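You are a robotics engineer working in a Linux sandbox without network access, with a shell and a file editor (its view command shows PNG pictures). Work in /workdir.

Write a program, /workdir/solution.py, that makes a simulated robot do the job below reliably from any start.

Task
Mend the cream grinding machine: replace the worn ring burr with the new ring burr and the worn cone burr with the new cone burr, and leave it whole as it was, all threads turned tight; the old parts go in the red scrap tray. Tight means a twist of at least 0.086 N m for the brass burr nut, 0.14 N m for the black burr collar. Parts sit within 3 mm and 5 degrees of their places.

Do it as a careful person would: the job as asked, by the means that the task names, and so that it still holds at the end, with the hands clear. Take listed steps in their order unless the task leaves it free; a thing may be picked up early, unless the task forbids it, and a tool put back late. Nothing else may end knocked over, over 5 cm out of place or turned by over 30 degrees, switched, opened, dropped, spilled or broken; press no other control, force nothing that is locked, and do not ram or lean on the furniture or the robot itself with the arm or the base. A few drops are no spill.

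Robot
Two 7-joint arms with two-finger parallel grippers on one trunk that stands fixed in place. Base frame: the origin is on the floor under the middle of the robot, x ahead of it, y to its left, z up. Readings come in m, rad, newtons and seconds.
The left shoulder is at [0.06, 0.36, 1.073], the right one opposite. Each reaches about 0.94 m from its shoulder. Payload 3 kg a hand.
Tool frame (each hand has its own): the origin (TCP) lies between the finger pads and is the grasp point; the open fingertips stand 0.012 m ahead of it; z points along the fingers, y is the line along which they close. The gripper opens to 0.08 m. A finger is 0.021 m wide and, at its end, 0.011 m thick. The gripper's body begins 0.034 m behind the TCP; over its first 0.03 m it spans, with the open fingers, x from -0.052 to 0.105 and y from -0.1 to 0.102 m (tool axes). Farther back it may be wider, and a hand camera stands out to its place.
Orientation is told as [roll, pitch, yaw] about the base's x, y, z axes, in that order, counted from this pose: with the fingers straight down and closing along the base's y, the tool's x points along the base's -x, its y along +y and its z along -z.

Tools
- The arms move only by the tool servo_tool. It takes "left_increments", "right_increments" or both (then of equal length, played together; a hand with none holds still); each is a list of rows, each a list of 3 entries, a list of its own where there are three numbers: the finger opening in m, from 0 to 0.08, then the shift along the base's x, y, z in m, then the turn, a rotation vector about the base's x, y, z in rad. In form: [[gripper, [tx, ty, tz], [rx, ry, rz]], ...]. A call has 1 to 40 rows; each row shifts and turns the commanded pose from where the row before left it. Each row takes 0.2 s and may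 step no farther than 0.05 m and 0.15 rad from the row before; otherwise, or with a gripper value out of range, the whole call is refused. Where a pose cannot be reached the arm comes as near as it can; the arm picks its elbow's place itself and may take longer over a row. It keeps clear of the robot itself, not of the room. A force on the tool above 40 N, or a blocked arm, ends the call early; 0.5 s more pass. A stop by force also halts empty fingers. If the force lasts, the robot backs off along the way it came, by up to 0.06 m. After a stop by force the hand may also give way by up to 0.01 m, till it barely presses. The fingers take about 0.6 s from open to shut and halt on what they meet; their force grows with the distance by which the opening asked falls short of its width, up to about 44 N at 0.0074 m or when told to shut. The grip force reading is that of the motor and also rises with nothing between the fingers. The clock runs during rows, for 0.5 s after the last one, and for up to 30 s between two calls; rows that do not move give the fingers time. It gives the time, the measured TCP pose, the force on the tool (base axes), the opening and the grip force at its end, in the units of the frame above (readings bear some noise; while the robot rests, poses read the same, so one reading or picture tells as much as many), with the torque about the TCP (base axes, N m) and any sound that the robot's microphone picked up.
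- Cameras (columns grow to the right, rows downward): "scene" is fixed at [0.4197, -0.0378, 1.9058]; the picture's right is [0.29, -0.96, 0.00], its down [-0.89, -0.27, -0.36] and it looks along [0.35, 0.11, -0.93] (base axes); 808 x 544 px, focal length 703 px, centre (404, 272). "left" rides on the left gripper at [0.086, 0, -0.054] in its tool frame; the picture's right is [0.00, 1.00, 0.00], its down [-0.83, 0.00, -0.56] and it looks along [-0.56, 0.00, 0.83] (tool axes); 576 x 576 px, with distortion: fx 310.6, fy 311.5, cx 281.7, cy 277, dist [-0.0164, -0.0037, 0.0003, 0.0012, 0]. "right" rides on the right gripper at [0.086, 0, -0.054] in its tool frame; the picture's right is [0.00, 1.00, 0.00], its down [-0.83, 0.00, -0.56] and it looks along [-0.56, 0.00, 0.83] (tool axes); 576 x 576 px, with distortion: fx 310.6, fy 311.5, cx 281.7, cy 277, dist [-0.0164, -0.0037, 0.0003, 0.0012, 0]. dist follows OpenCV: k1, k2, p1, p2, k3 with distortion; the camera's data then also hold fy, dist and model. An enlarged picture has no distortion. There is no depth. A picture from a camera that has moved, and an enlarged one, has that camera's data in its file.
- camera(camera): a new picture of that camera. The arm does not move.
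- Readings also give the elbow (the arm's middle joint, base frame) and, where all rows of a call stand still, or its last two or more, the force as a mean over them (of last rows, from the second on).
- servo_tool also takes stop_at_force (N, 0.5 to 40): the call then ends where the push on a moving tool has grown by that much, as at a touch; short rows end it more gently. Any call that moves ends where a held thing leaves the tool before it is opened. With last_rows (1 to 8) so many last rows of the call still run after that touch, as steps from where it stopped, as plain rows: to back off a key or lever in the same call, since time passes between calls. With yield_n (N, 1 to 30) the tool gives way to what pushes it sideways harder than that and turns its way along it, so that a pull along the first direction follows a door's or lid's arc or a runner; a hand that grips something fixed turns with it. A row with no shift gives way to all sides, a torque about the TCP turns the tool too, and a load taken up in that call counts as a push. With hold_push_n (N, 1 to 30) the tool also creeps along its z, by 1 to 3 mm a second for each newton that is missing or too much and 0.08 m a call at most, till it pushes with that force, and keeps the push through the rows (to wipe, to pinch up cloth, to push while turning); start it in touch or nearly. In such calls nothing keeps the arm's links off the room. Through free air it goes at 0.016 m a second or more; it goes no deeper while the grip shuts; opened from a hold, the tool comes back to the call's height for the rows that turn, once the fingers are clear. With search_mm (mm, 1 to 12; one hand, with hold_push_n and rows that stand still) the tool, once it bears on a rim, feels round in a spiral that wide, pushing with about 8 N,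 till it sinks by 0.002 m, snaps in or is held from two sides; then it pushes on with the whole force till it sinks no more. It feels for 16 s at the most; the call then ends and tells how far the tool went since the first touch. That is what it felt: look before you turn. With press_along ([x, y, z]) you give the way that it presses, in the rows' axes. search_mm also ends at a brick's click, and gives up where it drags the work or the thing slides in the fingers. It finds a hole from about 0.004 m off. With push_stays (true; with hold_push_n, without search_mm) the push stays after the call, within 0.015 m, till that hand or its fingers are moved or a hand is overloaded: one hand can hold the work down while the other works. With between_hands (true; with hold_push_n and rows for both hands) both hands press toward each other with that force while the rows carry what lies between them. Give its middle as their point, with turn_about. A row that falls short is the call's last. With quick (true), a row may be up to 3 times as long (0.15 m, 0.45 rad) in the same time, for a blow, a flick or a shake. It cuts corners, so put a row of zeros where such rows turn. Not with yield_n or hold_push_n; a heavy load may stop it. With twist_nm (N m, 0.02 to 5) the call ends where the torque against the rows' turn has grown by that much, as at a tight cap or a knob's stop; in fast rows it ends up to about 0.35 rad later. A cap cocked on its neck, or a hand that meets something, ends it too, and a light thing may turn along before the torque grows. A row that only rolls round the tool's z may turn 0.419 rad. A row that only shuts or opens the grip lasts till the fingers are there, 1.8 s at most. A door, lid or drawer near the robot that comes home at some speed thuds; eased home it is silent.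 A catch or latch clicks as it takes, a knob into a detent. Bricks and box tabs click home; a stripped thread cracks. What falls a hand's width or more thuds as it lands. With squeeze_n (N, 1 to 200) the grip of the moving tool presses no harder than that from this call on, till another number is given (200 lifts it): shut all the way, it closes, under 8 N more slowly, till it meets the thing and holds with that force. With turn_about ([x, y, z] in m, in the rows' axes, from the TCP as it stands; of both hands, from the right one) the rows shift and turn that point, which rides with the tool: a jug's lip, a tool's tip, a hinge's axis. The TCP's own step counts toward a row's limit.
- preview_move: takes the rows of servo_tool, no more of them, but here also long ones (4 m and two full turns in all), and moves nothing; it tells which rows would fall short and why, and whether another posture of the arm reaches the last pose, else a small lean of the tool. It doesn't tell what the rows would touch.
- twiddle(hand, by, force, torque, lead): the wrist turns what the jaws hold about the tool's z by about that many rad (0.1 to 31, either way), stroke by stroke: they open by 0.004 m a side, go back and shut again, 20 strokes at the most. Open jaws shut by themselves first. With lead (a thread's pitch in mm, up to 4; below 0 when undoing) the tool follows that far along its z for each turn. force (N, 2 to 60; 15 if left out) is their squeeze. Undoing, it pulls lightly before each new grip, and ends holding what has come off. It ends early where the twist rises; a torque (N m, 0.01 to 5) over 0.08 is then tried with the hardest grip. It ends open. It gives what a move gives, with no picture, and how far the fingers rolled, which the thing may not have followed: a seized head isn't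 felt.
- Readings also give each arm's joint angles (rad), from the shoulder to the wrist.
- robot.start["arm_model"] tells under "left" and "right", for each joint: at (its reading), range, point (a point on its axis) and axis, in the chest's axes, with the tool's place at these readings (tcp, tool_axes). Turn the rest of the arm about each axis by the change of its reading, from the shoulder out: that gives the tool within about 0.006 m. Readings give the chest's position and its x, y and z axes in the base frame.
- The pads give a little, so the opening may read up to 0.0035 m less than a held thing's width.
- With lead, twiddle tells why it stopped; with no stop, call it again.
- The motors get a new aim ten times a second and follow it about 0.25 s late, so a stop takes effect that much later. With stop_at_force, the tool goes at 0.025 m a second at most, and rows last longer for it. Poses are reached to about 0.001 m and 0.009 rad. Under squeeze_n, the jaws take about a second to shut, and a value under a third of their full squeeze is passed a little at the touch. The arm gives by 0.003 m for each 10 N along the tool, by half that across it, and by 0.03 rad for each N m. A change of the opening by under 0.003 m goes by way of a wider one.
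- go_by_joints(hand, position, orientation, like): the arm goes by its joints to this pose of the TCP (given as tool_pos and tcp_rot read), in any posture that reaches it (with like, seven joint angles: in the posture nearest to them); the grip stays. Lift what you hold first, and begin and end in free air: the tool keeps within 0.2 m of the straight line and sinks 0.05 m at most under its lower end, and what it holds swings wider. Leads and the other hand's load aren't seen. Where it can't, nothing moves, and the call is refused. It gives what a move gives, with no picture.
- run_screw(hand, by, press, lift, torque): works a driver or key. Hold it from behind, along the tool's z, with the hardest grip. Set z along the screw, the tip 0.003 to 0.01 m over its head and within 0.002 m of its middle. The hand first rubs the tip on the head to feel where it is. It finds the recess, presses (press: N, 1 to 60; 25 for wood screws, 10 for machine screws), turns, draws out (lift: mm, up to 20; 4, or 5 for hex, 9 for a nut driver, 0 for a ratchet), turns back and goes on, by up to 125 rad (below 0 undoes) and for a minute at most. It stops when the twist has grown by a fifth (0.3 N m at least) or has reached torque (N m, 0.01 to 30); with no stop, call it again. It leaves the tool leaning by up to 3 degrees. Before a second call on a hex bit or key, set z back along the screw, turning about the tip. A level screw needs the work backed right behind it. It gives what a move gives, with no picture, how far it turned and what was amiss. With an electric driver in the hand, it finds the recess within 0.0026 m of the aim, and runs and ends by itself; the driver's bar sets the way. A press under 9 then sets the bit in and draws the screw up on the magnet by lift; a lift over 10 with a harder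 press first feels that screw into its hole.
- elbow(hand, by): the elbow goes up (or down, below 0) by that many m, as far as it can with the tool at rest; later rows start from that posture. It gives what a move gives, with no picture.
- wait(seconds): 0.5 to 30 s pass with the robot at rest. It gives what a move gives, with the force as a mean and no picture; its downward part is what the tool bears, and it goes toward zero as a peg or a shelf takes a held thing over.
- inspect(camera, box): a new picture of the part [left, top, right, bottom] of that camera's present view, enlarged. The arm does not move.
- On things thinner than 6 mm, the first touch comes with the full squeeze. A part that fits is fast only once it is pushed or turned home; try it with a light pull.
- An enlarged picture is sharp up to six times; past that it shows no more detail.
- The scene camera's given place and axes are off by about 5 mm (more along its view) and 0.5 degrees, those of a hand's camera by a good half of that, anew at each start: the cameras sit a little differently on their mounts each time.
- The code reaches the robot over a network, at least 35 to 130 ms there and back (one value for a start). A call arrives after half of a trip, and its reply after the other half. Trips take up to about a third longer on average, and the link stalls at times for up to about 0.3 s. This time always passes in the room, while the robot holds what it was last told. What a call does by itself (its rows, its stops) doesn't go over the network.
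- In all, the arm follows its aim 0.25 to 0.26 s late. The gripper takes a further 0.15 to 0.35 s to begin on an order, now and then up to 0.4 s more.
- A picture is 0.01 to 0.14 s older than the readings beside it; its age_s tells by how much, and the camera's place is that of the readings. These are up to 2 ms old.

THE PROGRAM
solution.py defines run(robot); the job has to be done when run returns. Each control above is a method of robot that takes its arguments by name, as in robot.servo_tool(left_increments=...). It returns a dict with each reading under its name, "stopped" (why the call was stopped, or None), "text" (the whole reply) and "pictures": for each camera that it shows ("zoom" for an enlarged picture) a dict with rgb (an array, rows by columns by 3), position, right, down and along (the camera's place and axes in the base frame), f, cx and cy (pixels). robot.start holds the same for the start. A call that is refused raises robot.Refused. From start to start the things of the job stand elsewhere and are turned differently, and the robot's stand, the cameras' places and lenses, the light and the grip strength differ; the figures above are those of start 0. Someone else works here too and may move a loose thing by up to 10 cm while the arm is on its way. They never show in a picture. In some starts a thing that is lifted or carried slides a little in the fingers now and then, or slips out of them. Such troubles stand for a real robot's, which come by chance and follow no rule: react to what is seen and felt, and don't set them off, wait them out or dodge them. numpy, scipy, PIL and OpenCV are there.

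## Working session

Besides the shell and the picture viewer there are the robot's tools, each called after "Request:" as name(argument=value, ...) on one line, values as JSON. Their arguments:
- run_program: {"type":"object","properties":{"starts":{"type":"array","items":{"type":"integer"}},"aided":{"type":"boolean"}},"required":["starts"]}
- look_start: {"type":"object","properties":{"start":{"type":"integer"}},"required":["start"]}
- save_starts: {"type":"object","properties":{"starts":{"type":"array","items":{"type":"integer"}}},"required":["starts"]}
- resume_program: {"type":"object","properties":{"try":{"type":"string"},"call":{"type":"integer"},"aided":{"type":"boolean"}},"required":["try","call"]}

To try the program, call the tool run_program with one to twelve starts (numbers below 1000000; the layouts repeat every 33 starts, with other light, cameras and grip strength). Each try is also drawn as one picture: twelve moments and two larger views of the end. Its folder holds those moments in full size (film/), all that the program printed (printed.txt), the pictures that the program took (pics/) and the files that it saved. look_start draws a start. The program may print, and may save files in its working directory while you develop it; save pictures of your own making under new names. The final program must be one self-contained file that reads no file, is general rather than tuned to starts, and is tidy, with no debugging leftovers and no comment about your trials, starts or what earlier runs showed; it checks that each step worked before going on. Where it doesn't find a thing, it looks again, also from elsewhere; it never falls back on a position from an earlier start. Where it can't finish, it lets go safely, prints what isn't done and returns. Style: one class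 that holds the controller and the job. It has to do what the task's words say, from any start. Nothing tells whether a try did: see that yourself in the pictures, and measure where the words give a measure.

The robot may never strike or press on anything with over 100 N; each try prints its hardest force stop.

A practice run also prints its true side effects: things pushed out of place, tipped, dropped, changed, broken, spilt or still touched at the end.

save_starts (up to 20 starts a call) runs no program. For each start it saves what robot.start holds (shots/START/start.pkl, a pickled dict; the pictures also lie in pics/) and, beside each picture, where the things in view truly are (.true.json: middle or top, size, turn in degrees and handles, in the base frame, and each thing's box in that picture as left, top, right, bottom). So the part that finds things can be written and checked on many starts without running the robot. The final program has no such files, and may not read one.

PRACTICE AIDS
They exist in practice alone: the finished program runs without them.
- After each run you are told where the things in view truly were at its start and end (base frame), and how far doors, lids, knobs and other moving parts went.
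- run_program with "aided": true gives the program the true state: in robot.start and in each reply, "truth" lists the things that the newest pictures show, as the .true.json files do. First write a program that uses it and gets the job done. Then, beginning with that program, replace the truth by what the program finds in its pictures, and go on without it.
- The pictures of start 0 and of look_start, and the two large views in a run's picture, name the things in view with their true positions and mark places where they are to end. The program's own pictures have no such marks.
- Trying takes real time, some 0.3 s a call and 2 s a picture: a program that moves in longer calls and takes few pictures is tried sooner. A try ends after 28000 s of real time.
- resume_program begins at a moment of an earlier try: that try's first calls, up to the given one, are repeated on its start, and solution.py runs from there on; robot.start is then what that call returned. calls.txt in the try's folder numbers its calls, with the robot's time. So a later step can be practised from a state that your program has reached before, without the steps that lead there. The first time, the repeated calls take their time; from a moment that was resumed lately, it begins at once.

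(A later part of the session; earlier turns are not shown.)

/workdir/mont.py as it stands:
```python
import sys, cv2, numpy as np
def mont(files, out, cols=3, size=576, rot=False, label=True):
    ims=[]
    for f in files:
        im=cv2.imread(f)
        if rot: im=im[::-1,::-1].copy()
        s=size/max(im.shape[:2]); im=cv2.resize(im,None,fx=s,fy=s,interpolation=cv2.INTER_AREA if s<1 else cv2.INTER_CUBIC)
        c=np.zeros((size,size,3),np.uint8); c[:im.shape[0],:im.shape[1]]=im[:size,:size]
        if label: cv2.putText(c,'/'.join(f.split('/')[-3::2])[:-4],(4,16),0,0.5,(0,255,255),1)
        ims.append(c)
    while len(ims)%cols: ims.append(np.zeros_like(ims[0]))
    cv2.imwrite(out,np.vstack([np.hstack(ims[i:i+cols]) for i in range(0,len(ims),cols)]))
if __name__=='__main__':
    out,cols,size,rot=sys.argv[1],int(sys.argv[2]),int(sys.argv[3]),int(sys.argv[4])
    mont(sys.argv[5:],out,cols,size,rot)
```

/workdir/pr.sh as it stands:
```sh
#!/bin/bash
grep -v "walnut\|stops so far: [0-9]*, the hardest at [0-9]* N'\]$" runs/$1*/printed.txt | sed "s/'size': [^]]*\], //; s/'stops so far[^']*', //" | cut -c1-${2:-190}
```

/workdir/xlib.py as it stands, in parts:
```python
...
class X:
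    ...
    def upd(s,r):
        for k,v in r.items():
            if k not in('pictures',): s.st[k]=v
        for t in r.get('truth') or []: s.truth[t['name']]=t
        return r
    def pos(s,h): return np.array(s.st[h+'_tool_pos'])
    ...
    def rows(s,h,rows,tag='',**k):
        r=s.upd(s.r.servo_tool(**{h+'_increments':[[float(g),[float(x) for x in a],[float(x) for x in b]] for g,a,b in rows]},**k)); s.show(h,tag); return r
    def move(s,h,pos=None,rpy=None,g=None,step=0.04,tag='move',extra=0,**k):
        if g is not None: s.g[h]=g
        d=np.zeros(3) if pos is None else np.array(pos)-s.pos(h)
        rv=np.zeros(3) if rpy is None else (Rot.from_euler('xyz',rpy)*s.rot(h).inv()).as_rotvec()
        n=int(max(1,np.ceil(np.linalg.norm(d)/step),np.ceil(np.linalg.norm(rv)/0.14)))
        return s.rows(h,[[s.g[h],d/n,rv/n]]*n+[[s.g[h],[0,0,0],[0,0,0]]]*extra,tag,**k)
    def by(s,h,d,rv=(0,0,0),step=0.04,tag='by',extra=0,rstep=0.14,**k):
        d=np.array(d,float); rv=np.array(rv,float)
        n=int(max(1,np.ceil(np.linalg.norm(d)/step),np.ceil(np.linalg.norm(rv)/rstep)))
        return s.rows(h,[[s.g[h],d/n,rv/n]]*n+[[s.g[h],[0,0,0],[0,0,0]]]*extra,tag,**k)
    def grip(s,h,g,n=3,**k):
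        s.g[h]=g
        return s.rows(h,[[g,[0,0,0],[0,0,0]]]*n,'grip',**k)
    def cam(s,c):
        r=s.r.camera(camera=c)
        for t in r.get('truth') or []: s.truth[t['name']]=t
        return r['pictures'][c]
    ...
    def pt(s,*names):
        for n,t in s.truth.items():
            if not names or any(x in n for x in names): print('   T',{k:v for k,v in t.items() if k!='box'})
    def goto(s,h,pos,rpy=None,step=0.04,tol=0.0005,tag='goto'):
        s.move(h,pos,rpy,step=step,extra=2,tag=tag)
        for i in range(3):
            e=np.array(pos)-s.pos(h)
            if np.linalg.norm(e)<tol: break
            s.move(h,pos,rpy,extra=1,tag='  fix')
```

```bash
cd /workdir; ./pr.sh 009 150 | grep -v "fix\|stopped in" | head -40; head -3 runs/009_start0/calls.txt; wc -l runs/009_start0/calls.txt runs/008_start0/calls.txt
```

```text
OFF [0, 0.004, 0]
goto           t=457.0 l p=[0.7626, 0.0644, 0.9293] r=[0.0, 0.0, 0.003] F=[-0.4, 0.1, -0.2] T=[0.02, 0.05, 0.0] w=0.0197 gf=12.8 stop=None
wait           t=462.3 l p=[0.7628, 0.0637, 0.9263] r=[0.0, 0.0, 0.003] F=[-0.3, -0.8, -0.1] T=[0.02, 0.03, -0.02] w=0.0197 gf=12.4 stop=None
   T {'name': 'new cone burr', 'centre': [0.763, 0.064, 0.912], 'yaw': 147.0, 'tilt': 0, 'foot_top_z': [0.9, 0.924]}
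move           t=463.1 l p=[0.7624, 0.0639, 0.9308] r=[0.0, 0.0, 0.003] F=[-0.1, -0.1, -0.6] T=[-0.04, -0.03, 0.0] w=0.0197 gf=12.2 stop=None
OFF [0, 0.0025, 0]
goto           t=464.2 l p=[0.7616, 0.0624, 0.9284] r=[0.0, 0.0, 0.003] F=[0.3, -0.9, -0.7] T=[-0.02, 0.02, -0.03] w=0.0197 gf=12.7 stop=None
wait           t=470.4 l p=[0.7637, 0.0614, 0.9169] r=[0.0, 0.0, 0.003] F=[-1.0, 0.1, 0.0] T=[-0.01, -0.01, -0.02] w=0.02 gf=12.4 stop=None
   T {'name': 'new cone burr', 'centre': [0.764, 0.062, 0.903], 'yaw': 147.0, 'tilt': 0, 'foot_top_z': [0.891, 0.915]}
move           t=471.6 l p=[0.764, 0.0616, 0.9298] r=[0.0, 0.0, 0.003] F=[-0.2, -0.1, 0.5] T=[0.0, 0.01, -0.04] w=0.02 gf=12.9 stop=None
OFF [0, 0.0015, 0]
goto           t=472.8 l p=[0.7623, 0.0622, 0.9295] r=[0.0, 0.0, 0.003] F=[-0.3, 0.1, -0.6] T=[-0.01, 0.01, 0.0] w=0.02 gf=12.5 stop=None
wait           t=477.1 l p=[0.7623, 0.0603, 0.9172] r=[0.0, 0.0, 0.003] F=[0.3, -0.6, -0.1] T=[0.0, 0.01, -0.05] w=0.0196 gf=12.1 stop=None
   T {'name': 'new cone burr', 'centre': [0.763, 0.06, 0.903], 'yaw': 147.0, 'tilt': 0, 'foot_top_z': [0.891, 0.915]}
move           t=478.3 l p=[0.762, 0.0613, 0.9302] r=[0.0, 0.0, 0.003] F=[0.8, 0.4, 0.1] T=[0.02, -0.01, 0.02] w=0.0196 gf=12.6 stop=None
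OFF [0, 0, 0]
goto           t=479.5 l p=[0.7625, 0.06, 0.9288] r=[0.0, 0.0, 0.003] F=[0.3, 0.1, 0.0] T=[0.02, 0.01, -0.01] w=0.0196 gf=12.5 stop=None
wait           t=482.9 l p=[0.7634, 0.0598, 0.9169] r=[0.0, 0.0, 0.003] F=[0.7, -0.5, -0.1] T=[0.01, -0.03, -0.02] w=0.0196 gf=12.6 stop=None
   T {'name': 'new cone burr', 'centre': [0.764, 0.06, 0.903], 'yaw': 147.0, 'tilt': 0, 'foot_top_z': [0.891, 0.915]}
grip           t=484.5 l p=[0.7634, 0.0598, 0.9169] r=[0.0, 0.0, 0.003] F=[0.5, -0.6, 0.4] T=[-0.01, -0.03, 0.02] w=0.0349 gf=0.0 stop=None
by             t=485.6 l p=[0.7637, 0.0618, 0.9661] r=[0.0, 0.0, 0.003] F=[0.1, -0.2, -1.1] T=[0.0, 0.0, 0.04] w=0.0349 gf=0.1 stop=None
   T {'name': 'new cone burr', 'centre': [0.764, 0.06, 0.903], 'yaw': 147.0, 'tilt': 0, 'foot_top_z': [0.891, 0.915]}
move           t=488.6 l p=[0.744, 0.2436, 0.9421] r=[0.0, -0.002, 1.579] F=[-0.9, 0.5, 0.4] T=[0.01, 0.02, -0.03] w=0.0349 gf=0.1 stop=None
move           t=489.8 l p=[0.7444, 0.2452, 0.849] r=[0.002, -0.004, 1.567] F=[-0.1, -0.5, 0.5] T=[0.04, -0.02, 0.0] w=0.0349 gf=0.0 stop=None
   T {'name': 'brass burr nut', 'centre': [0.746, 0.246, 0.76], 'yaw': -100.0, 'tilt': 0, 'foot_top_z': [0.752, 0.768]}
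goto           t=492.6 l p=[0.7464, 0.246, 0.7664] r=[-0.002, 0.003, 1.567] F=[-0.2, -0.3, 0.5] T=[0.0, -0.02, 0.03] w=0.0349 gf=0.0 stop=None
grip           t=497.6 l p=[0.7456, 0.2457, 0.7668] r=[0.002, -0.005, 1.574] F=[-0.3, 0.6, 0.7] T=[0.01, -0.02, 0.0] w=0.0202 gf=16.7 stop=None
by             t=499.1 l p=[0.7447, 0.2473, 0.9372] r=[0.003, -0.005, 1.574] F=[0.3, -0.3, -0.4] T=[-0.03, 0.01, -0.02] w=0.0202 gf=16.3 stop=None
goto           t=501.2 l p=[0.7648, 0.0585, 0.9233] r=[0.002, 0.003, 1.998] F=[0.5, 0.9, -0.3] T=[-0.01, 0.04, 0.02] w=0.0202 gf=16.7 stop=None
   T {'name': 'brass burr nut', 'centre': [0.763, 0.06, 0.918], 'yaw': -76.0, 'tilt': 1, 'foot_top_z': [0.91, 0.926]}
wait           t=507.2 l p=[0.7631, 0.0599, 0.9121] r=[-0.004, 0.0, 2.0] F=[2.0, 0.0, -2.1] T=[0.01, -0.02, 0.01] w=0.0202 gf=16.5 stop=None
   T {'name': 'brass burr nut', 'centre': [0.763, 0.06, 0.905], 'yaw': -76.0, 'tilt': 0, 'foot_top_z': [0.897, 0.913]}
1 2.4 s servo_tool
2 3.4 s wait
3 4.4 s wait
 205 runs/009_start0/calls.txt
 161 runs/008_start0/calls.txt
 366 total
```

View /workdir/runs/009_start0/film.png

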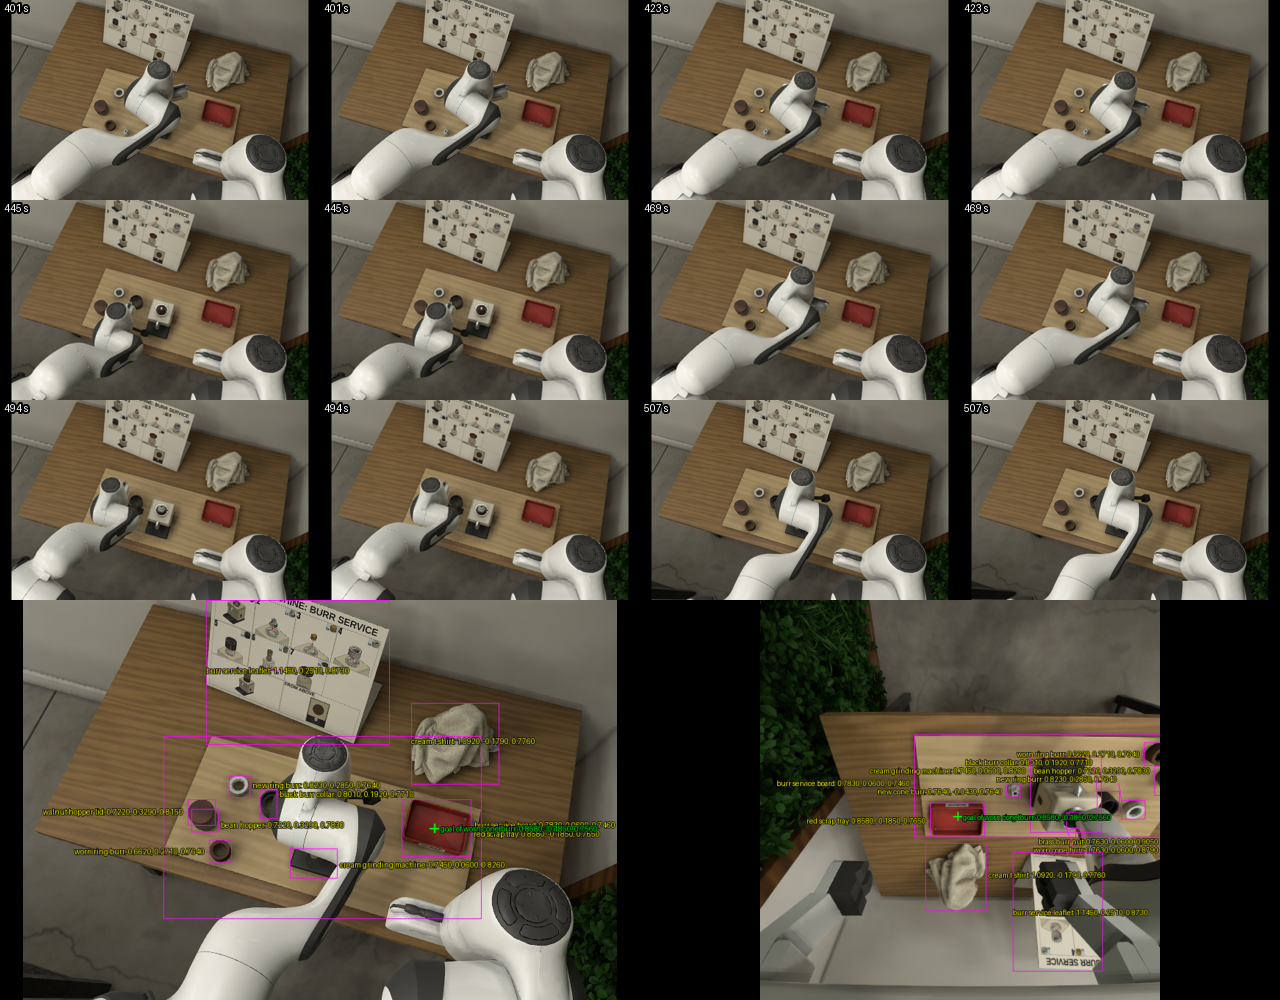

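```bash
cd /workdir; ls runs/009_start0/pics/*.png | tail -20 | xargs -n1 basename | tr '\n' ' '; python3 mont.py v/b.png 4 360 1 $(ls runs/009_start0/pics/*zoom.png | tail -12); diff <(head -161 runs/009_start0/calls.txt) runs/008_start0/calls.txt | head
```

```text
197_zoom.png 204_zoom.png 213_zoom.png 219_zoom.png 224_zoom.png 227_zoom.png 230_zoom.png 240_zoom.png 243_zoom.png 134c134
< 134 420.9 s inspect
---
> 134 421.0 s inspect
136,161c136,161
< 136 424.9 s servo_tool
< 137 426.6 s servo_tool
< 138 426.6 s inspect
< 139 427.7 s servo_tool
< 140 427.7 s inspect
```

View /workdir/v/b.png

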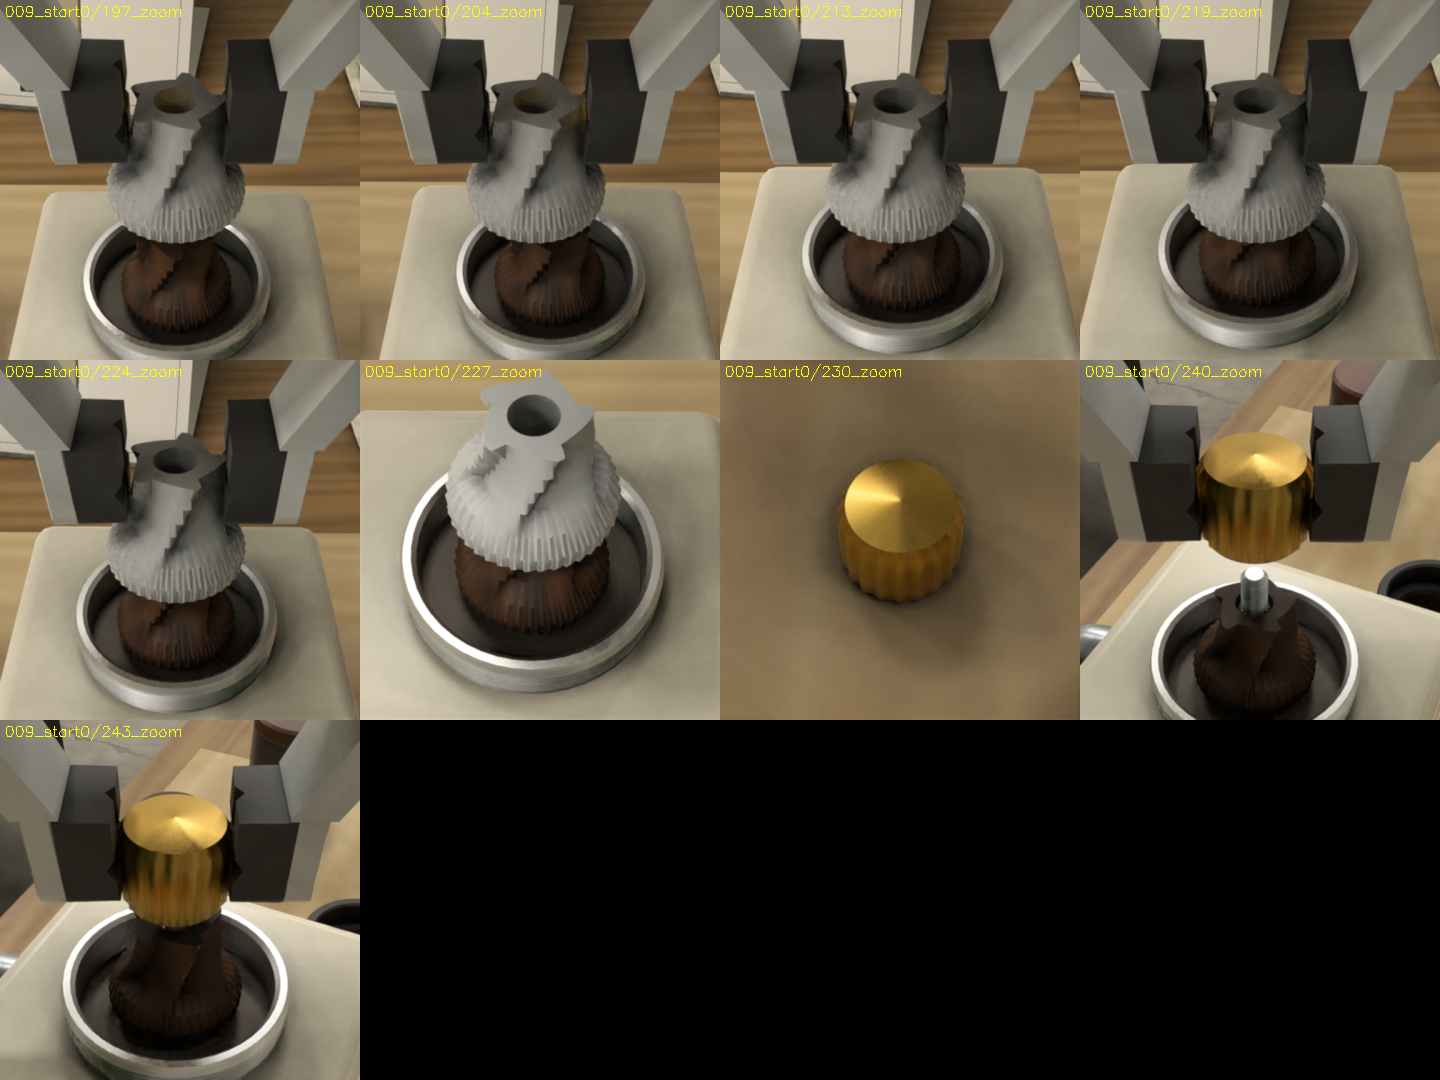

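```bash
cd /workdir; cat > e7.py <<'EOF'
def run(robot):
    x=X(robot); h='left'; x.g[h]=0.0
    M=np.array([0.763,0.06,0])
    A=5.0
    x.grip(h,0.0,squeeze_n=30)
    done=False
    for k in range(10):
        n=16
        r=x.rows(h,[[0,[0,0,-0.001*A/6.283/n],[0,0,-A/n]]]*n+[[0,[0,0,0],[0,0,0]]]*3,'screw',twist_nm=0.06)
        print(r.get("left joints allow a turn about the tool's z of"), r['left_joint angles'])
        x.cam(h); x.pt('nut')
        if r['stopped']: break
        x.grip(h,0.032,n=1)
        x.rows(h,[[0.032,[0,0,0],[0,0,A/13]]]*13+[[0.032,[0,0,0],[0,0,0]]]*2,'back')
        x.grip(h,0.0,n=1)
    x.grip(h,0.0,squeeze_n=200)
    for k in range(25):
        x.rows(h,[[0,[0,0,0],[0,0,-0.04]]]+[[0,[0,0,0],[0,0,0]]]*6,'tight')
        if k%3==2: x.cam(h); x.pt('nut','machine')
EOF
cat xlib.py e7.py > solution.py
```

```text
(no output)
```

Request:
resume_program(try="009_start0", call=205, aided=true)

```text
start 0: the program ran to its end; ended at 641 s after 72 calls; force stops 0; side effects: sg nut is still touched; picture: runs/010_start0/film.png
truly, at the start (base frame, m): new cone burr middle [0.655, 0.193, 0.764], turned -126.0 degrees; new ring burr middle [0.823, 0.285, 0.764], turned -32.0 degrees; bean hopper middle [0.763, 0.06, 0.923], turned -90.0 degrees; black burr collar middle [0.763, 0.06, 0.885], turned -90.0 degrees; walnut hopper lid middle [0.763, 0.06, 0.955], turned -90.0 degrees; scrap top [0.858, -0.185, 0.756], turned -90.0 degrees; cream grinding machine middle [0.745, 0.06, 0.826], turned -90.0 degrees
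truly, at the end (base frame, m): new cone burr middle [0.807, -0.064, 0.765], turned 41.0 degrees; new ring burr middle [0.823, 0.285, 0.764], turned -32.0 degrees; bean hopper middle [0.722, 0.329, 0.783], turned -90.0 degrees; brass burr nut middle [0.763, 0.06, 0.899], turned -103.0 degrees; black burr collar middle [0.801, 0.192, 0.771], turned -90.0 degrees; walnut hopper lid middle [0.722, 0.329, 0.815], turned -90.0 degrees; worn ring burr middle [0.662, 0.271, 0.764], turned -90.0 degrees; worn cone burr middle [0.763, 0.06, 0.879], turned -102.0 degrees; scrap top [0.858, -0.185, 0.756], turned -90.0 degrees; cream grinding machine middle [0.745, 0.06, 0.826], turned -90.0 degrees; burr service board middle [0.783, 0.06, 0.746], turned -90.0 degrees; red scrap tray middle [0.858, -0.185, 0.765], turned -90.0 degrees; burr service leaflet middle [1.145, 0.251, 0.873], turned -98.0 degrees; cream t-shirt middle [1.092, -0.179, 0.776]
.058, 0.058, 0.014], 'yaw': -90.0, 'tilt': 0, 'foot_top_z': [0.808, 0.822]}
   T {'name': 'cream grinding machine', 'centre': [0.745, 0.06, 0.826], 'size': [0.105, 0.14, 0.148], 'yaw': -90.0, 'tilt': 0, 'foot_top_z': [0.752, 0.9]}
tight          t=628.7 l p=[0.7627, 0.0603, 0.9135] r=[-0.002, 0.003, -1.572] F=[-2.7, 0.8, 1.1] T=[0.03, -0.06, 0.02] w=0.0192 gf=44.3 stop=None
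       ['stops so far: 1, the hardest at 40 N']
tight          t=630.7 l p=[0.7627, 0.0601, 0.9135] r=[-0.002, 0.004, -1.608] F=[3.1, -0.3, -0.7] T=[0.01, 0.1, 0.17] w=0.0192 gf=43.6 stop=None
       ['stops so far: 1, the hardest at 40 N']
tight          t=632.7 l p=[0.7627, 0.0602, 0.9135] r=[-0.002, 0.003, -1.646] F=[1.7, 0.2, -0.5] T=[-0.02, 0.18, 0.06] w=0.0192 gf=43.8 stop=None
       ['stops so far: 1, the hardest at 40 N']
   T {'name': 'brass burr nut', 'centre': [0.763, 0.06, 0.899], 'size': [0.021, 0.021, 0.016], 'yaw': -102.0, 'tilt': 0, 'foot_top_z': [0.891, 0.907]}
   T {'name': 'walnut hopper lid', 'centre': [0.722, 0.329, 0.815], 'size': [0.058, 0.058, 0.014], 'yaw': -90.0, 'tilt': 0, 'foot_top_z': [0.808, 0.822]}
   T {'name': 'cream grinding machine', 'centre': [0.745, 0.06, 0.826], 'size': [0.105, 0.14, 0.148], 'yaw': -90.0, 'tilt': 0, 'foot_top_z': [0.752, 0.9]}
tight          t=634.7 l p=[0.7627, 0.0604, 0.9135] r=[-0.002, 0.004, -1.689] F=[0.5, -0.1, 0.8] T=[0.04, 0.16, 0.1] w=0.0192 gf=44.2 stop=None
       ['stops so far: 1, the hardest at 40 N']
tight          t=636.7 l p=[0.7627, 0.0602, 0.9135] r=[-0.002, 0.003, -1.728] F=[2.9, -0.6, 0.6] T=[-0.05, 0.06, 0.14] w=0.0192 gf=44.0 stop=None
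       ['stops so far: 1, the hardest at 40 N']
tight          t=638.6 l p=[0.7625, 0.0602, 0.9135] r=[0.0, 0.004, -1.77] F=[0.5, 0.8, 1.0] T=[0.0, -0.15, 0.06] w=0.0188 gf=42.5 stop=None
       ['stops so far: 1, the hardest at 40 N']
   T {'name': 'brass burr nut', 'centre': [0.763, 0.06, 0.899], 'size': [0.021, 0.021, 0.016], 'yaw': -103.0, 'tilt': 0, 'foot_top_z': [0.891, 0.907]}
   T {'name': 'walnut hopper lid', 'centre': [0.722, 0.329, 0.815], 'size': [0.058, 0.058, 0.014], 'yaw': -90.0, 'tilt': 0, 'foot_top_z': [0.808, 0.822]}
   T {'name': 'cream grinding machine', 'centre': [0.745, 0.06, 0.826], 'size': [0.105, 0.14, 0.148], 'yaw': -90.0, 'tilt': 0, 'foot_top_z': [0.752, 0.9]}
tight          t=640.6 l p=[0.7629, 0.0602, 0.9135] r=[0.002, 0.004, -1.805] F=[4.4, 0.6, -1.2] T=[-0.02, -0.19, 0.07] w=0.0191 gf=43.1 stop=None
       ['stops so far: 1, the hardest at 40 N']
```

```bash
cd /workdir; ./pr.sh 010 170 | grep -v "fix\|stopped in\|^back\|^grip" | head -70
```

```text
screw          t=512.9 l p=[0.7633, 0.0602, 0.9117] r=[-0.004, 0.0, -2.997] F=[-1.3, -0.1, -6.1] T=[0.01, 0.01, -0.05] w=0.0201 gf=25.9 stop=None
[1.047, -5.061] [0.572, 0.892, -0.267, 1.145, 0.225, 1.133, -2.693]
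   T {'name': 'brass burr nut', 'centre': [0.763, 0.06, 0.904], 'yaw': -2.0, 'tilt': 0, 'foot_top_z': [0.896, 0.912]}
screw          t=524.7 l p=[0.7637, 0.0601, 0.9136] r=[-0.004, 0.0, -2.998] F=[6.7, 0.7, 0.1] T=[0.08, -0.07, -0.05] w=0.02 gf=23.9 stop=None
[1.047, -5.061] [0.585, 0.895, -0.288, 1.141, 0.244, 1.138, -2.702]
   T {'name': 'brass burr nut', 'centre': [0.763, 0.06, 0.903], 'yaw': 72.0, 'tilt': 0, 'foot_top_z': [0.895, 0.911]}
screw          t=536.6 l p=[0.763, 0.06, 0.9135] r=[-0.005, 0.0, -2.995] F=[-0.2, 0.2, -0.4] T=[0.02, 0.02, 0.01] w=0.0198 gf=24.7 stop=None
[1.047, -5.061] [0.6, 0.897, -0.312, 1.143, 0.262, 1.141, -2.704]
   T {'name': 'brass burr nut', 'centre': [0.763, 0.06, 0.902], 'yaw': 145.0, 'tilt': 0, 'foot_top_z': [0.895, 0.91]}
screw          t=547.5 l p=[0.7629, 0.0599, 0.9136] r=[-0.007, 0.0, -2.988] F=[0.8, -0.7, -0.4] T=[-0.02, -0.01, 0.0] w=0.0199 gf=24.1 stop=None
[1.047, -5.061] [0.588, 0.894, -0.29, 1.143, 0.241, 1.14, -2.69]
   T {'name': 'brass burr nut', 'centre': [0.763, 0.06, 0.902], 'yaw': -140.0, 'tilt': 0, 'foot_top_z': [0.894, 0.909]}
screw          t=558.6 l p=[0.7633, 0.06, 0.9133] r=[-0.007, 0.004, -2.994] F=[3.4, 0.4, -0.1] T=[0.03, -0.05, -0.02] w=0.0197 gf=28.1 stop=None
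[1.047, -5.061] [0.595, 0.895, -0.302, 1.145, 0.25, 1.138, -2.697]
   T {'name': 'brass burr nut', 'centre': [0.763, 0.06, 0.901], 'yaw': -67.0, 'tilt': 0, 'foot_top_z': [0.893, 0.909]}
screw          t=569.7 l p=[0.7624, 0.0599, 0.9135] r=[-0.004, 0.003, -2.99] F=[2.9, -1.4, -0.4] T=[-0.01, 0.0, 0.0] w=0.0199 gf=24.2 stop=None
[1.047, -5.061] [0.602, 0.892, -0.312, 1.154, 0.262, 1.133, -2.7]
   T {'name': 'brass burr nut', 'centre': [0.763, 0.06, 0.9], 'yaw': 6.0, 'tilt': 0, 'foot_top_z': [0.892, 0.908]}
screw          t=580.8 l p=[0.7627, 0.0599, 0.9133] r=[-0.002, -0.002, -2.992] F=[3.8, 0.8, 0.7] T=[0.03, -0.06, -0.03] w=0.0195 gf=27.4 stop=None
[1.047, -5.061] [0.611, 0.901, -0.33, 1.141, 0.281, 1.145, -2.709]
   T {'name': 'brass burr nut', 'centre': [0.763, 0.06, 0.899], 'yaw': 80.0, 'tilt': 0, 'foot_top_z': [0.891, 0.907]}
[3.142, -2.793] [0.808, 0.991, -0.679, 1.126, 0.597, 1.213, -0.656]
   T {'name': 'brass burr nut', 'centre': [0.763, 0.06, 0.899], 'yaw': -75.0, 'tilt': 0, 'foot_top_z': [0.891, 0.907]}
tight          t=593.4 l p=[0.7624, 0.0601, 0.9135] r=[-0.002, 0.002, -0.85] F=[0.4, 0.0, 0.3] T=[0.01, 0.0, 0.02] w=0.0194 gf=43.7 stop=None
tight          t=595.3 l p=[0.7624, 0.0601, 0.9135] r=[-0.002, 0.002, -0.89] F=[-0.5, 0.2, -0.5] T=[-0.03, 0.03, 0.0] w=0.0194 gf=44.3 stop=None
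tight          t=597.3 l p=[0.7624, 0.0601, 0.9135] r=[-0.002, 0.002, -0.934] F=[0.5, -0.4, -0.2] T=[0.01, -0.02, 0.01] w=0.0194 gf=43.9 stop=None
   T {'name': 'brass burr nut', 'centre': [0.763, 0.06, 0.899], 'yaw': -82.0, 'tilt': 0, 'foot_top_z': [0.891, 0.907]}
   T {'name': 'cream grinding machine', 'centre': [0.745, 0.06, 0.826], 'yaw': -90.0, 'tilt': 0, 'foot_top_z': [0.752, 0.9]}
tight          t=599.3 l p=[0.7624, 0.0602, 0.9135] r=[-0.002, 0.002, -0.969] F=[0.1, 0.0, -0.1] T=[0.0, 0.02, 0.02] w=0.0194 gf=44.0 stop=None
tight          t=601.2 l p=[0.7624, 0.0602, 0.9135] r=[-0.002, 0.001, -1.01] F=[-1.2, -0.4, 0.4] T=[0.0, 0.01, 0.05] w=0.0194 gf=44.4 stop=None
tight          t=603.2 l p=[0.7624, 0.0602, 0.9135] r=[-0.002, 0.001, -1.054] F=[0.4, -0.6, -0.2] T=[-0.02, 0.0, 0.03] w=0.0194 gf=44.5 stop=None
   T {'name': 'brass burr nut', 'centre': [0.763, 0.06, 0.899], 'yaw': -89.0, 'tilt': 0, 'foot_top_z': [0.891, 0.907]}
   T {'name': 'cream grinding machine', 'centre': [0.745, 0.06, 0.826], 'yaw': -90.0, 'tilt': 0, 'foot_top_z': [0.752, 0.9]}
tight          t=605.2 l p=[0.7625, 0.0602, 0.9135] r=[-0.002, 0.001, -1.089] F=[-0.3, -1.3, 0.0] T=[0.01, 0.02, 0.03] w=0.0194 gf=44.1 stop=None
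tight          t=607.1 l p=[0.7625, 0.0602, 0.9135] r=[-0.002, 0.002, -1.131] F=[-0.9, -0.1, 0.5] T=[0.02, -0.01, 0.05] w=0.0194 gf=44.4 stop=None
tight          t=609.0 l p=[0.7625, 0.0602, 0.9135] r=[-0.002, 0.002, -1.17] F=[-0.8, 0.8, 0.4] T=[0.04, 0.0, 0.1] w=0.0194 gf=44.2 stop=None
   T {'name': 'brass burr nut', 'centre': [0.763, 0.06, 0.899], 'yaw': -95.0, 'tilt': 0, 'foot_top_z': [0.891, 0.907]}
   T {'name': 'cream grinding machine', 'centre': [0.745, 0.06, 0.826], 'yaw': -90.0, 'tilt': 0, 'foot_top_z': [0.752, 0.9]}
tight          t=611.1 l p=[0.7625, 0.0602, 0.9135] r=[0.0, 0.002, -1.208] F=[-0.1, -0.8, 0.0] T=[-0.03, -0.08, 0.09] w=0.0194 gf=43.8 stop=None
tight          t=613.0 l p=[0.7625, 0.0601, 0.9135] r=[0.0, 0.002, -1.248] F=[-1.1, 0.0, -0.7] T=[-0.03, -0.11, 0.07] w=0.0194 gf=43.6 stop=None
tight          t=615.0 l p=[0.7625, 0.0601, 0.9135] r=[0.0, 0.002, -1.29] F=[-0.7, -0.2, 1.0] T=[-0.02, 0.14, 0.14] w=0.0194 gf=44.4 stop=None
   T {'name': 'brass burr nut', 'centre': [0.763, 0.06, 0.899], 'yaw': -98.0, 'tilt': 0, 'foot_top_z': [0.891, 0.907]}
   T {'name': 'cream grinding machine', 'centre': [0.745, 0.06, 0.826], 'yaw': -90.0, 'tilt': 0, 'foot_top_z': [0.752, 0.9]}
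tight          t=616.9 l p=[0.7625, 0.0602, 0.9135] r=[0.0, 0.002, -1.326] F=[-2.2, 0.2, 1.6] T=[0.04, 0.12, 0.02] w=0.0194 gf=44.2 stop=None
tight          t=618.9 l p=[0.7625, 0.0602, 0.9135] r=[0.0, 0.002, -1.366] F=[0.5, -0.7, 0.0] T=[0.05, -0.19, 0.13] w=0.0194 gf=44.7 stop=None
tight          t=620.8 l p=[0.7624, 0.0601, 0.9135] r=[0.0, 0.002, -1.41] F=[-0.6, -0.8, 0.1] T=[-0.01, -0.24, 0.07] w=0.0189 gf=42.7 stop=None
   T {'name': 'brass burr nut', 'centre': [0.763, 0.06, 0.899], 'yaw': -101.0, 'tilt': 0, 'foot_top_z': [0.891, 0.907]}
   T {'name': 'cream grinding machine', 'centre': [0.745, 0.06, 0.826], 'yaw': -90.0, 'tilt': 0, 'foot_top_z': [0.752, 0.9]}
tight          t=622.8 l p=[0.7627, 0.0602, 0.9135] r=[0.0, 0.004, -1.449] F=[1.5, -0.7, -0.1] T=[0.04, -0.18, 0.0] w=0.0191 gf=42.7 stop=None
tight          t=624.8 l p=[0.7624, 0.0603, 0.9135] r=[0.0, 0.003, -1.49] F=[-2.5, 0.8, 1.0] T=[0.0, -0.15, 0.09] w=0.0192 gf=42.2 stop=None
tight          t=626.7 l p=[0.7627, 0.0602, 0.9135] r=[-0.002, 0.004, -1.527] F=[-2.5, -0.8, -0.1] T=[-0.03, -0.13, 0.05] w=0.0192 gf=43.8 stop=None
   T {'name': 'brass burr nut', 'centre': [0.763, 0.06, 0.899], 'yaw': -101.0, 'tilt': 0, 'foot_top_z': [0.891, 0.907]}
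   T {'name': 'cream grinding machine', 'centre': [0.745, 0.06, 0.826], 'yaw': -90.0, 'tilt': 0, 'foot_top_z': [0.752, 0.9]}
tight          t=628.7 l p=[0.7627, 0.0603, 0.9135] r=[-0.002, 0.003, -1.572] F=[-2.7, 0.8, 1.1] T=[0.03, -0.06, 0.02] w=0.0192 gf=44.3 stop=None
tight          t=630.7 l p=[0.7627, 0.0601, 0.9135] r=[-0.002, 0.004, -1.608] F=[3.1, -0.3, -0.7] T=[0.01, 0.1, 0.17] w=0.0192 gf=43.6 stop=None
tight          t=632.7 l p=[0.7627, 0.0602, 0.9135] r=[-0.002, 0.003, -1.646] F=[1.7, 0.2, -0.5] T=[-0.02, 0.18, 0.06] w=0.0192 gf=43.8 stop=None
   T {'name': 'brass burr nut', 'centre': [0.763, 0.06, 0.899], 'yaw': -102.0, 'tilt': 0, 'foot_top_z': [0.891, 0.907]}
   T {'name': 'cream grinding machine', 'centre': [0.745, 0.06, 0.826], 'yaw': -90.0, 'tilt': 0, 'foot_top_z': [0.752, 0.9]}
tight          t=634.7 l p=[0.7627, 0.0604, 0.9135] r=[-0.002, 0.004, -1.689] F=[0.5, -0.1, 0.8] T=[0.04, 0.16, 0.1] w=0.0192 gf=44.2 stop=None
tight          t=636.7 l p=[0.7627, 0.0602, 0.9135] r=[-0.002, 0.003, -1.728] F=[2.9, -0.6, 0.6] T=[-0.05, 0.06, 0.14] w=0.0192 gf=44.0 stop=None
tight          t=638.6 l p=[0.7625, 0.0602, 0.9135] r=[0.0, 0.004, -1.77] F=[0.5, 0.8, 1.0] T=[0.0, -0.15, 0.06] w=0.0188 gf=42.5 stop=None
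   T {'name': 'brass burr nut', 'centre': [0.763, 0.06, 0.899], 'yaw': -103.0, 'tilt': 0, 'foot_top_z': [0.891, 0.907]}
   T {'name': 'cream grinding machine', 'centre': [0.745, 0.06, 0.826], 'yaw': -90.0, 'tilt': 0, 'foot_top_z': [0.752, 0.9]}
tight          t=640.6 l p=[0.7629, 0.0602, 0.9135] r=[0.002, 0.004, -1.805] F=[4.4, 0.6, -1.2] T=[-0.02, -0.19, 0.07] w=0.0191 gf=43.1 stop=None
```

```bash
cd /workdir; df -h . | tail -1; grep -h "^screw" runs/010_start0/printed.txt | tail -1; grep -A1 "^screw" runs/010_start0/printed.txt | tail -1; grep -c heard runs/010_start0/printed.txt; cat > e8.py <<'EOF'
def run(robot):
    x=X(robot); h='right'; x.scene=robot.start['pictures']['scene']
    M=np.array([0.763,-0.04,0])
    def prev(h,pos,rv=(0,0,0)):
        r=robot.preview_move(**{h+'_increments':[[0.08,[float(v) for v in np.array(pos)-x.pos(h)],list(rv)]]}); print('PREVIEW',h,pos,{k:v for k,v in r.items() if k not in('truth','pictures','text')})
    for xx in (0.84,0.85,0.86,0.87): prev('left',[xx,0.36,0.9])
    for xx in (0.83,0.84,0.85,0.86): prev('left',[xx,0.36,1.02])
    for xx in (0.84,0.85,0.86): prev('left',[xx,0.36,0.77])
    r=x.move('left',[0.5,0.42,1.1],extra=3); print(r['text'])
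    try: x.rows(h,[[0.08,[0,0,-0.0002],[0,0,0.3]]]*4,'rollshift')
    except robot.Refused as e: print('REFUSED',e)
    x.move('left',[0.9,0.42,1.1],extra=3,tag='too far'); 
    x.by('left',[-0.1,0,0],extra=3,tag='back')
    x.move('left',[0.5,0.42,1.1],extra=3)
    # probe body thickness against the machine's right side: camera away from the machine
    x.move(h,[0.763,-0.2,1.0],[0,0,np.pi/2],g=0.0)
    for z in (0.80,0.77):
        x.goto(h,[0.763,-0.16,z],[0,0,np.pi/2])
        x.by(h,[0,0.06,0],step=0.002,stop_at_force=2.5,tag='probe')
        x.by(h,[0,-0.02,0])
    x.cam('scene'); x.pt('machine')
    x.move(h,[0.70,-0.2,1.0],[0,0,np.pi/2])
    x.move(h,[0.62,-0.1,1.05],[0,0,0],g=0.08)
    x.move('left',[0.62,0.12,1.0],[0,-0.5,-np.pi/2],extra=2)
    x.cam('left')
    x.move(h,[0.62,-0.1,1.05],[0,0,np.pi/2],g=0.08,extra=2)
    x.cam('left')
    print(x.upd(robot.wait(seconds=1))['text'])
EOF
cat xlib.py e8.py > solution.py
```

```text
/dev/vda        252G  1.7G   80G   2% /
screw          t=590.2 l p=[0.7624, 0.0601, 0.9136] r=[-0.002, 0.002, -0.811] F=[-0.3, 0.1, 0.4] T=[-0.1, 0.04, 0.05] w=0.0199 gf=29.0 stop=stopped in row 11 (left hand): the torque grew by the amount asked; the commanded pose is now the measured one
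       ['stops so far: 1, the hardest at 40 N', 'stopped in row 11 (left hand): the torque grew by the amount asked; the commanded pose is now the measured one']
0
```

Request:
run_program(starts=[3], aided=true)

```text
start 3: the program ran to its end; ended at 43 s after 36 calls; force stops 0; side effects: none; picture: runs/011_start3/film.png
truly, at the start (base frame, m): new cone burr middle [0.75, 0.104, 0.764], turned 14.0 degrees; new ring burr middle [0.692, 0.204, 0.764], turned -130.0 degrees; bean hopper middle [0.763, -0.04, 0.923], turned -90.0 degrees; black burr collar middle [0.763, -0.04, 0.885], turned -90.0 degrees; walnut hopper lid middle [0.763, -0.04, 0.955], turned -90.0 degrees; scrap top [0.858, -0.285, 0.756], turned -90.0 degrees
truly, at the end (base frame, m): new cone burr middle [0.75, 0.104, 0.764], turned 14.0 degrees; new ring burr middle [0.692, 0.204, 0.764], turned -130.0 degrees; bean hopper middle [0.763, -0.04, 0.923], turned -90.0 degrees; black burr collar middle [0.763, -0.04, 0.885], turned -90.0 degrees; walnut hopper lid middle [0.763, -0.04, 0.955], turned -90.0 degrees; cream grinding machine middle [0.745, -0.041, 0.826], turned -90.0 degrees; burr service board middle [0.783, -0.04, 0.746], turned -90.0 degrees; red scrap tray middle [0.858, -0.285, 0.765], turned -90.0 degrees
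02, 1.569] F=[-0.2, 0.1, 0.9] T=[-0.01, 0.01, -0.01] w=0.0002 gf=21.8 stop=None
  fix          t=25.7 r p=[0.7633, -0.1607, 0.7702] r=[-0.002, -0.002, 1.569] F=[-0.7, -0.2, -0.6] T=[0.03, 0.01, 0.0] w=0.0002 gf=21.3 stop=None
  fix          t=26.6 r p=[0.7629, -0.1598, 0.7692] r=[-0.002, -0.002, 1.569] F=[0.2, 0.1, 0.9] T=[-0.02, 0.04, 0.03] w=0.0002 gf=21.2 stop=None
probe          t=29.0 r p=[0.7634, -0.1456, 0.7702] r=[-0.002, -0.002, 1.569] F=[-0.4, -1.2, -0.1] T=[-0.01, -0.05, 0.03] w=0.0002 gf=21.6 stop=stopped in row 9 (right hand): the force on the tool changed by as much as was asked; the commanded pose now lies on the row's line, as far along as the tool got
       ["stopped in row 9 (right hand): the force on the tool changed by as much as was asked; the commanded pose now lies on the row's line, as far along as the tool got"]
by             t=29.7 r p=[0.7628, -0.1655, 0.7699] r=[0.005, 0.002, 1.571] F=[0.0, 0.4, 0.0] T=[-0.05, -0.04, -0.03] w=0.0002 gf=21.5 stop=None
   T {'name': 'cream grinding machine', 'centre': [0.745, -0.041, 0.826], 'size': [0.105, 0.14, 0.148], 'yaw': -90.0, 'tilt': 0, 'foot_top_z': [0.752, 0.9]}
move           t=31.9 r p=[0.6991, -0.2009, 0.9993] r=[0.0, 0.002, 1.571] F=[-0.3, -0.3, -0.6] T=[-0.01, 0.01, -0.02] w=0.0002 gf=21.7 stop=None
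move           t=34.8 r p=[0.6215, -0.0993, 1.0496] r=[-0.005, -0.005, 0.002] F=[0.3, 0.1, 0.0] T=[0.04, 0.04, 0.01] w=0.0801 gf=0.0 stop=None
move           t=38.1 l p=[0.6197, 0.1191, 1.0017] r=[0.0, -0.503, -1.573] F=[0.0, 0.4, 0.4] T=[0.01, 0.0, 0.01] w=0.0799 gf=0.2 stop=None
move           t=41.5 r p=[0.6193, -0.0993, 1.0507] r=[-0.003, 0.0, 1.567] F=[-0.9, -1.1, 0.2] T=[0.03, -0.02, 0.0] w=0.0801 gf=0.1 stop=None
time: 43.1
left_tool_pos: [0.6195, 0.1196, 1.0017]
left_tcp_rot: [0.0, -0.503, -1.571]
left_ft_force: [0.7, -0.8, 0.9]
left_mean force: [-0.03, -0.01, -0.34]
left_torque: [0.01, 0.04, -0.02]
left_width: 0.0799
left_grasp_force: 0.0
left_joint angles: [0.319, 0.206, -0.01, 2.044, 0.663, 0.846, -1.7]
left_elbow: [0.1987, 0.3137, 1.3662]
right_tool_pos: [0.6194, -0.0993, 1.0507]
right_tcp_rot: [-0.003, 0.0, 1.567]
right_ft_force: [-0.6, 0.9, 0.3]
right_mean force: [-0.09, 0.16, 0.02]
right_torque: [-0.01, 0.02, -0.01]
right_width: 0.0801
right_grasp_force: 0.0
right_joint angles: [0.379, 0.223, 0.063, 1.833, -0.017, 1.084, -1.119]
right_elbow: [0.1984, -0.3004, 1.3616]
chest position: [-0.0, -0.0003, 1.0732]
chest axes: [[1.0, 0.0, 0.0], [0.0, 1.0, 0.0], [0.0, 0.0, 1.0]]
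```

```bash
cd /workdir; ./pr.sh 011 420 | grep -v "fix\|^right_\|^chest\|left_joint\|left_elbow"; python3 mont.py v/b.png 3 600 1 $(ls runs/011_start3/pics/*.png | tail -3)
```

```text
PREVIEW left [0.84, 0.36, 0.9] {'stopped': None, 'every row is in reach': ''}
PREVIEW left [0.85, 0.36, 0.9] {'stopped': None, 'every row is in reach': ''}
PREVIEW left [0.86, 0.36, 0.9] {'stopped': None, 'every row is in reach': ''}
PREVIEW left [0.87, 0.36, 0.9] {'stopped': None, 'left hand would fall short': 'row 1 (row 1: the arm is stretched; short by 0.004 m and 0.0 rad; no clear posture reaches the last pose from here; it does with the tool turned by [0.367, -0.367, 0.0] rad about the base axes)'}
PREVIEW left [0.83, 0.36, 1.02] {'stopped': None, 'every row is in reach': ''}
PREVIEW left [0.84, 0.36, 1.02] {'stopped': None, 'every row is in reach': ''}
PREVIEW left [0.85, 0.36, 1.02] {'stopped': None, 'every row is in reach': ''}
PREVIEW left [0.86, 0.36, 1.02] {'stopped': None, 'left hand would fall short': 'row 1 (row 1: the arm is stretched; short by 0.015 m and 0.0 rad; no clear posture reaches the last pose from here; it does with the tool turned by [0.367, -0.367, 0.0] rad about the base axes)'}
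PREVIEW left [0.84, 0.36, 0.77] {'stopped': None, 'every row is in reach': ''}
PREVIEW left [0.85, 0.36, 0.77] {'stopped': None, 'every row is in reach': ''}
PREVIEW left [0.86, 0.36, 0.77] {'stopped': None, 'every row is in reach': ''}
move           t=2.8 l p=[0.4996, 0.4204, 1.1005] r=[0.0, 0.0, -0.002] F=[-0.4, -0.2, -0.5] T=[0.04, 0.0, 0.01] w=0.0799 gf=0.1 stop=None
time: 2.8
left_tool_pos: [0.4996, 0.4204, 1.1005]
left_tcp_rot: [0.0, 0.0, -0.002]
left_ft_force: [-0.4, -0.2, -0.5]
left_mean force: [-0.34, 0.26, 0.04]
left_torque: [0.04, 0.0, 0.01]
left_width: 0.0799
left_grasp_force: 0.1
left joints allow a turn about the tool's z of: [4.363, -2.269]
rollshift      t=4.1 r p=[0.5068, -0.2762, 1.18] r=[0.002, 0.0, 1.208] F=[0.4, -0.3, -0.4] T=[0.01, 0.02, -0.01] w=0.08 gf=0.1 stop=None
too far        t=7.0 l p=[0.8251, 0.4201, 1.1004] r=[0.0, 0.0, -0.002] F=[-0.3, 0.3, 0.0] T=[-0.04, 0.02, -0.06] w=0.0799 gf=0.1 stop=None
       ['left hand out of reach, approached as far as the arm can: row 10 (row 10: the arm is stretched; short by 0.037 m and 0.0 rad)']
back           t=9.0 l p=[0.7252, 0.4209, 1.0994] r=[0.0, 0.0, -0.002] F=[-0.1, -0.1, 0.5] T=[-0.02, 0.0, -0.05] w=0.0799 gf=0.1 stop=None
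move           t=11.4 l p=[0.5, 0.4201, 1.0992] r=[0.0, 0.0, -0.002] F=[0.0, -0.2, 0.1] T=[0.03, 0.02, 0.02] w=0.0799 gf=0.1 stop=None
move           t=13.7 r p=[0.762, -0.2, 1.0033] r=[-0.002, -0.001, 1.573] F=[0.6, -0.2, 0.7] T=[-0.02, -0.01, 0.01] w=0.0002 gf=21.6 stop=None
goto           t=15.8 r p=[0.7638, -0.1589, 0.7967] r=[-0.002, -0.001, 1.573] F=[0.1, 0.0, -0.3] T=[0.02, -0.01, 0.01] w=0.0002 gf=21.4 stop=None
probe          t=20.4 r p=[0.7619, -0.1424, 0.8004] r=[0.004, 0.0, 1.567] F=[-0.4, 0.2, 0.6] T=[-0.05, -0.01, 0.01] w=0.0002 gf=21.9 stop=stopped in row 11 (right hand): the force on the tool changed by as much as was asked; the commanded pose now lies on the row's line, as far along as the tool got
       ["stopped in row 11 (right hand): the force on the tool changed by as much as was asked; the commanded pose now lies on the row's line, as far along as the tool got"]
by             t=21.9 r p=[0.762, -0.1613, 0.7998] r=[0.004, 0.002, 1.565] F=[-0.8, -0.9, 0.0] T=[-0.01, -0.01, 0.0] w=0.0002 gf=21.3 stop=None
goto           t=23.1 r p=[0.7632, -0.1607, 0.7701] r=[0.003, 0.001, 1.574] F=[0.3, -0.3, -0.1] T=[-0.03, -0.01, -0.02] w=0.0002 gf=21.8 stop=None
probe          t=29.0 r p=[0.7634, -0.1456, 0.7702] r=[-0.002, -0.002, 1.569] F=[-0.4, -1.2, -0.1] T=[-0.01, -0.05, 0.03] w=0.0002 gf=21.6 stop=stopped in row 9 (right hand): the force on the tool changed by as much as was asked; the commanded pose now lies on the row's line, as far along as the tool got
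       ["stopped in row 9 (right hand): the force on the tool changed by as much as was asked; the commanded pose now lies on the row's line, as far along as the tool got"]
by             t=29.7 r p=[0.7628, -0.1655, 0.7699] r=[0.005, 0.002, 1.571] F=[0.0, 0.4, 0.0] T=[-0.05, -0.04, -0.03] w=0.0002 gf=21.5 stop=None
   T {'name': 'cream grinding machine', 'centre': [0.745, -0.041, 0.826], 'yaw': -90.0, 'tilt': 0, 'foot_top_z': [0.752, 0.9]}
move           t=31.9 r p=[0.6991, -0.2009, 0.9993] r=[0.0, 0.002, 1.571] F=[-0.3, -0.3, -0.6] T=[-0.01, 0.01, -0.02] w=0.0002 gf=21.7 stop=None
move           t=34.8 r p=[0.6215, -0.0993, 1.0496] r=[-0.005, -0.005, 0.002] F=[0.3, 0.1, 0.0] T=[0.04, 0.04, 0.01] w=0.0801 gf=0.0 stop=None
move           t=38.1 l p=[0.6197, 0.1191, 1.0017] r=[0.0, -0.503, -1.573] F=[0.0, 0.4, 0.4] T=[0.01, 0.0, 0.01] w=0.0799 gf=0.2 stop=None
move           t=41.5 r p=[0.6193, -0.0993, 1.0507] r=[-0.003, 0.0, 1.567] F=[-0.9, -1.1, 0.2] T=[0.03, -0.02, 0.0] w=0.0801 gf=0.1 stop=None
time: 43.1
left_tool_pos: [0.6195, 0.1196, 1.0017]
left_tcp_rot: [0.0, -0.503, -1.571]
left_ft_force: [0.7, -0.8, 0.9]
left_mean force: [-0.03, -0.01, -0.34]
left_torque: [0.01, 0.04, -0.02]
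left_width: 0.0799
left_grasp_force: 0.0
```

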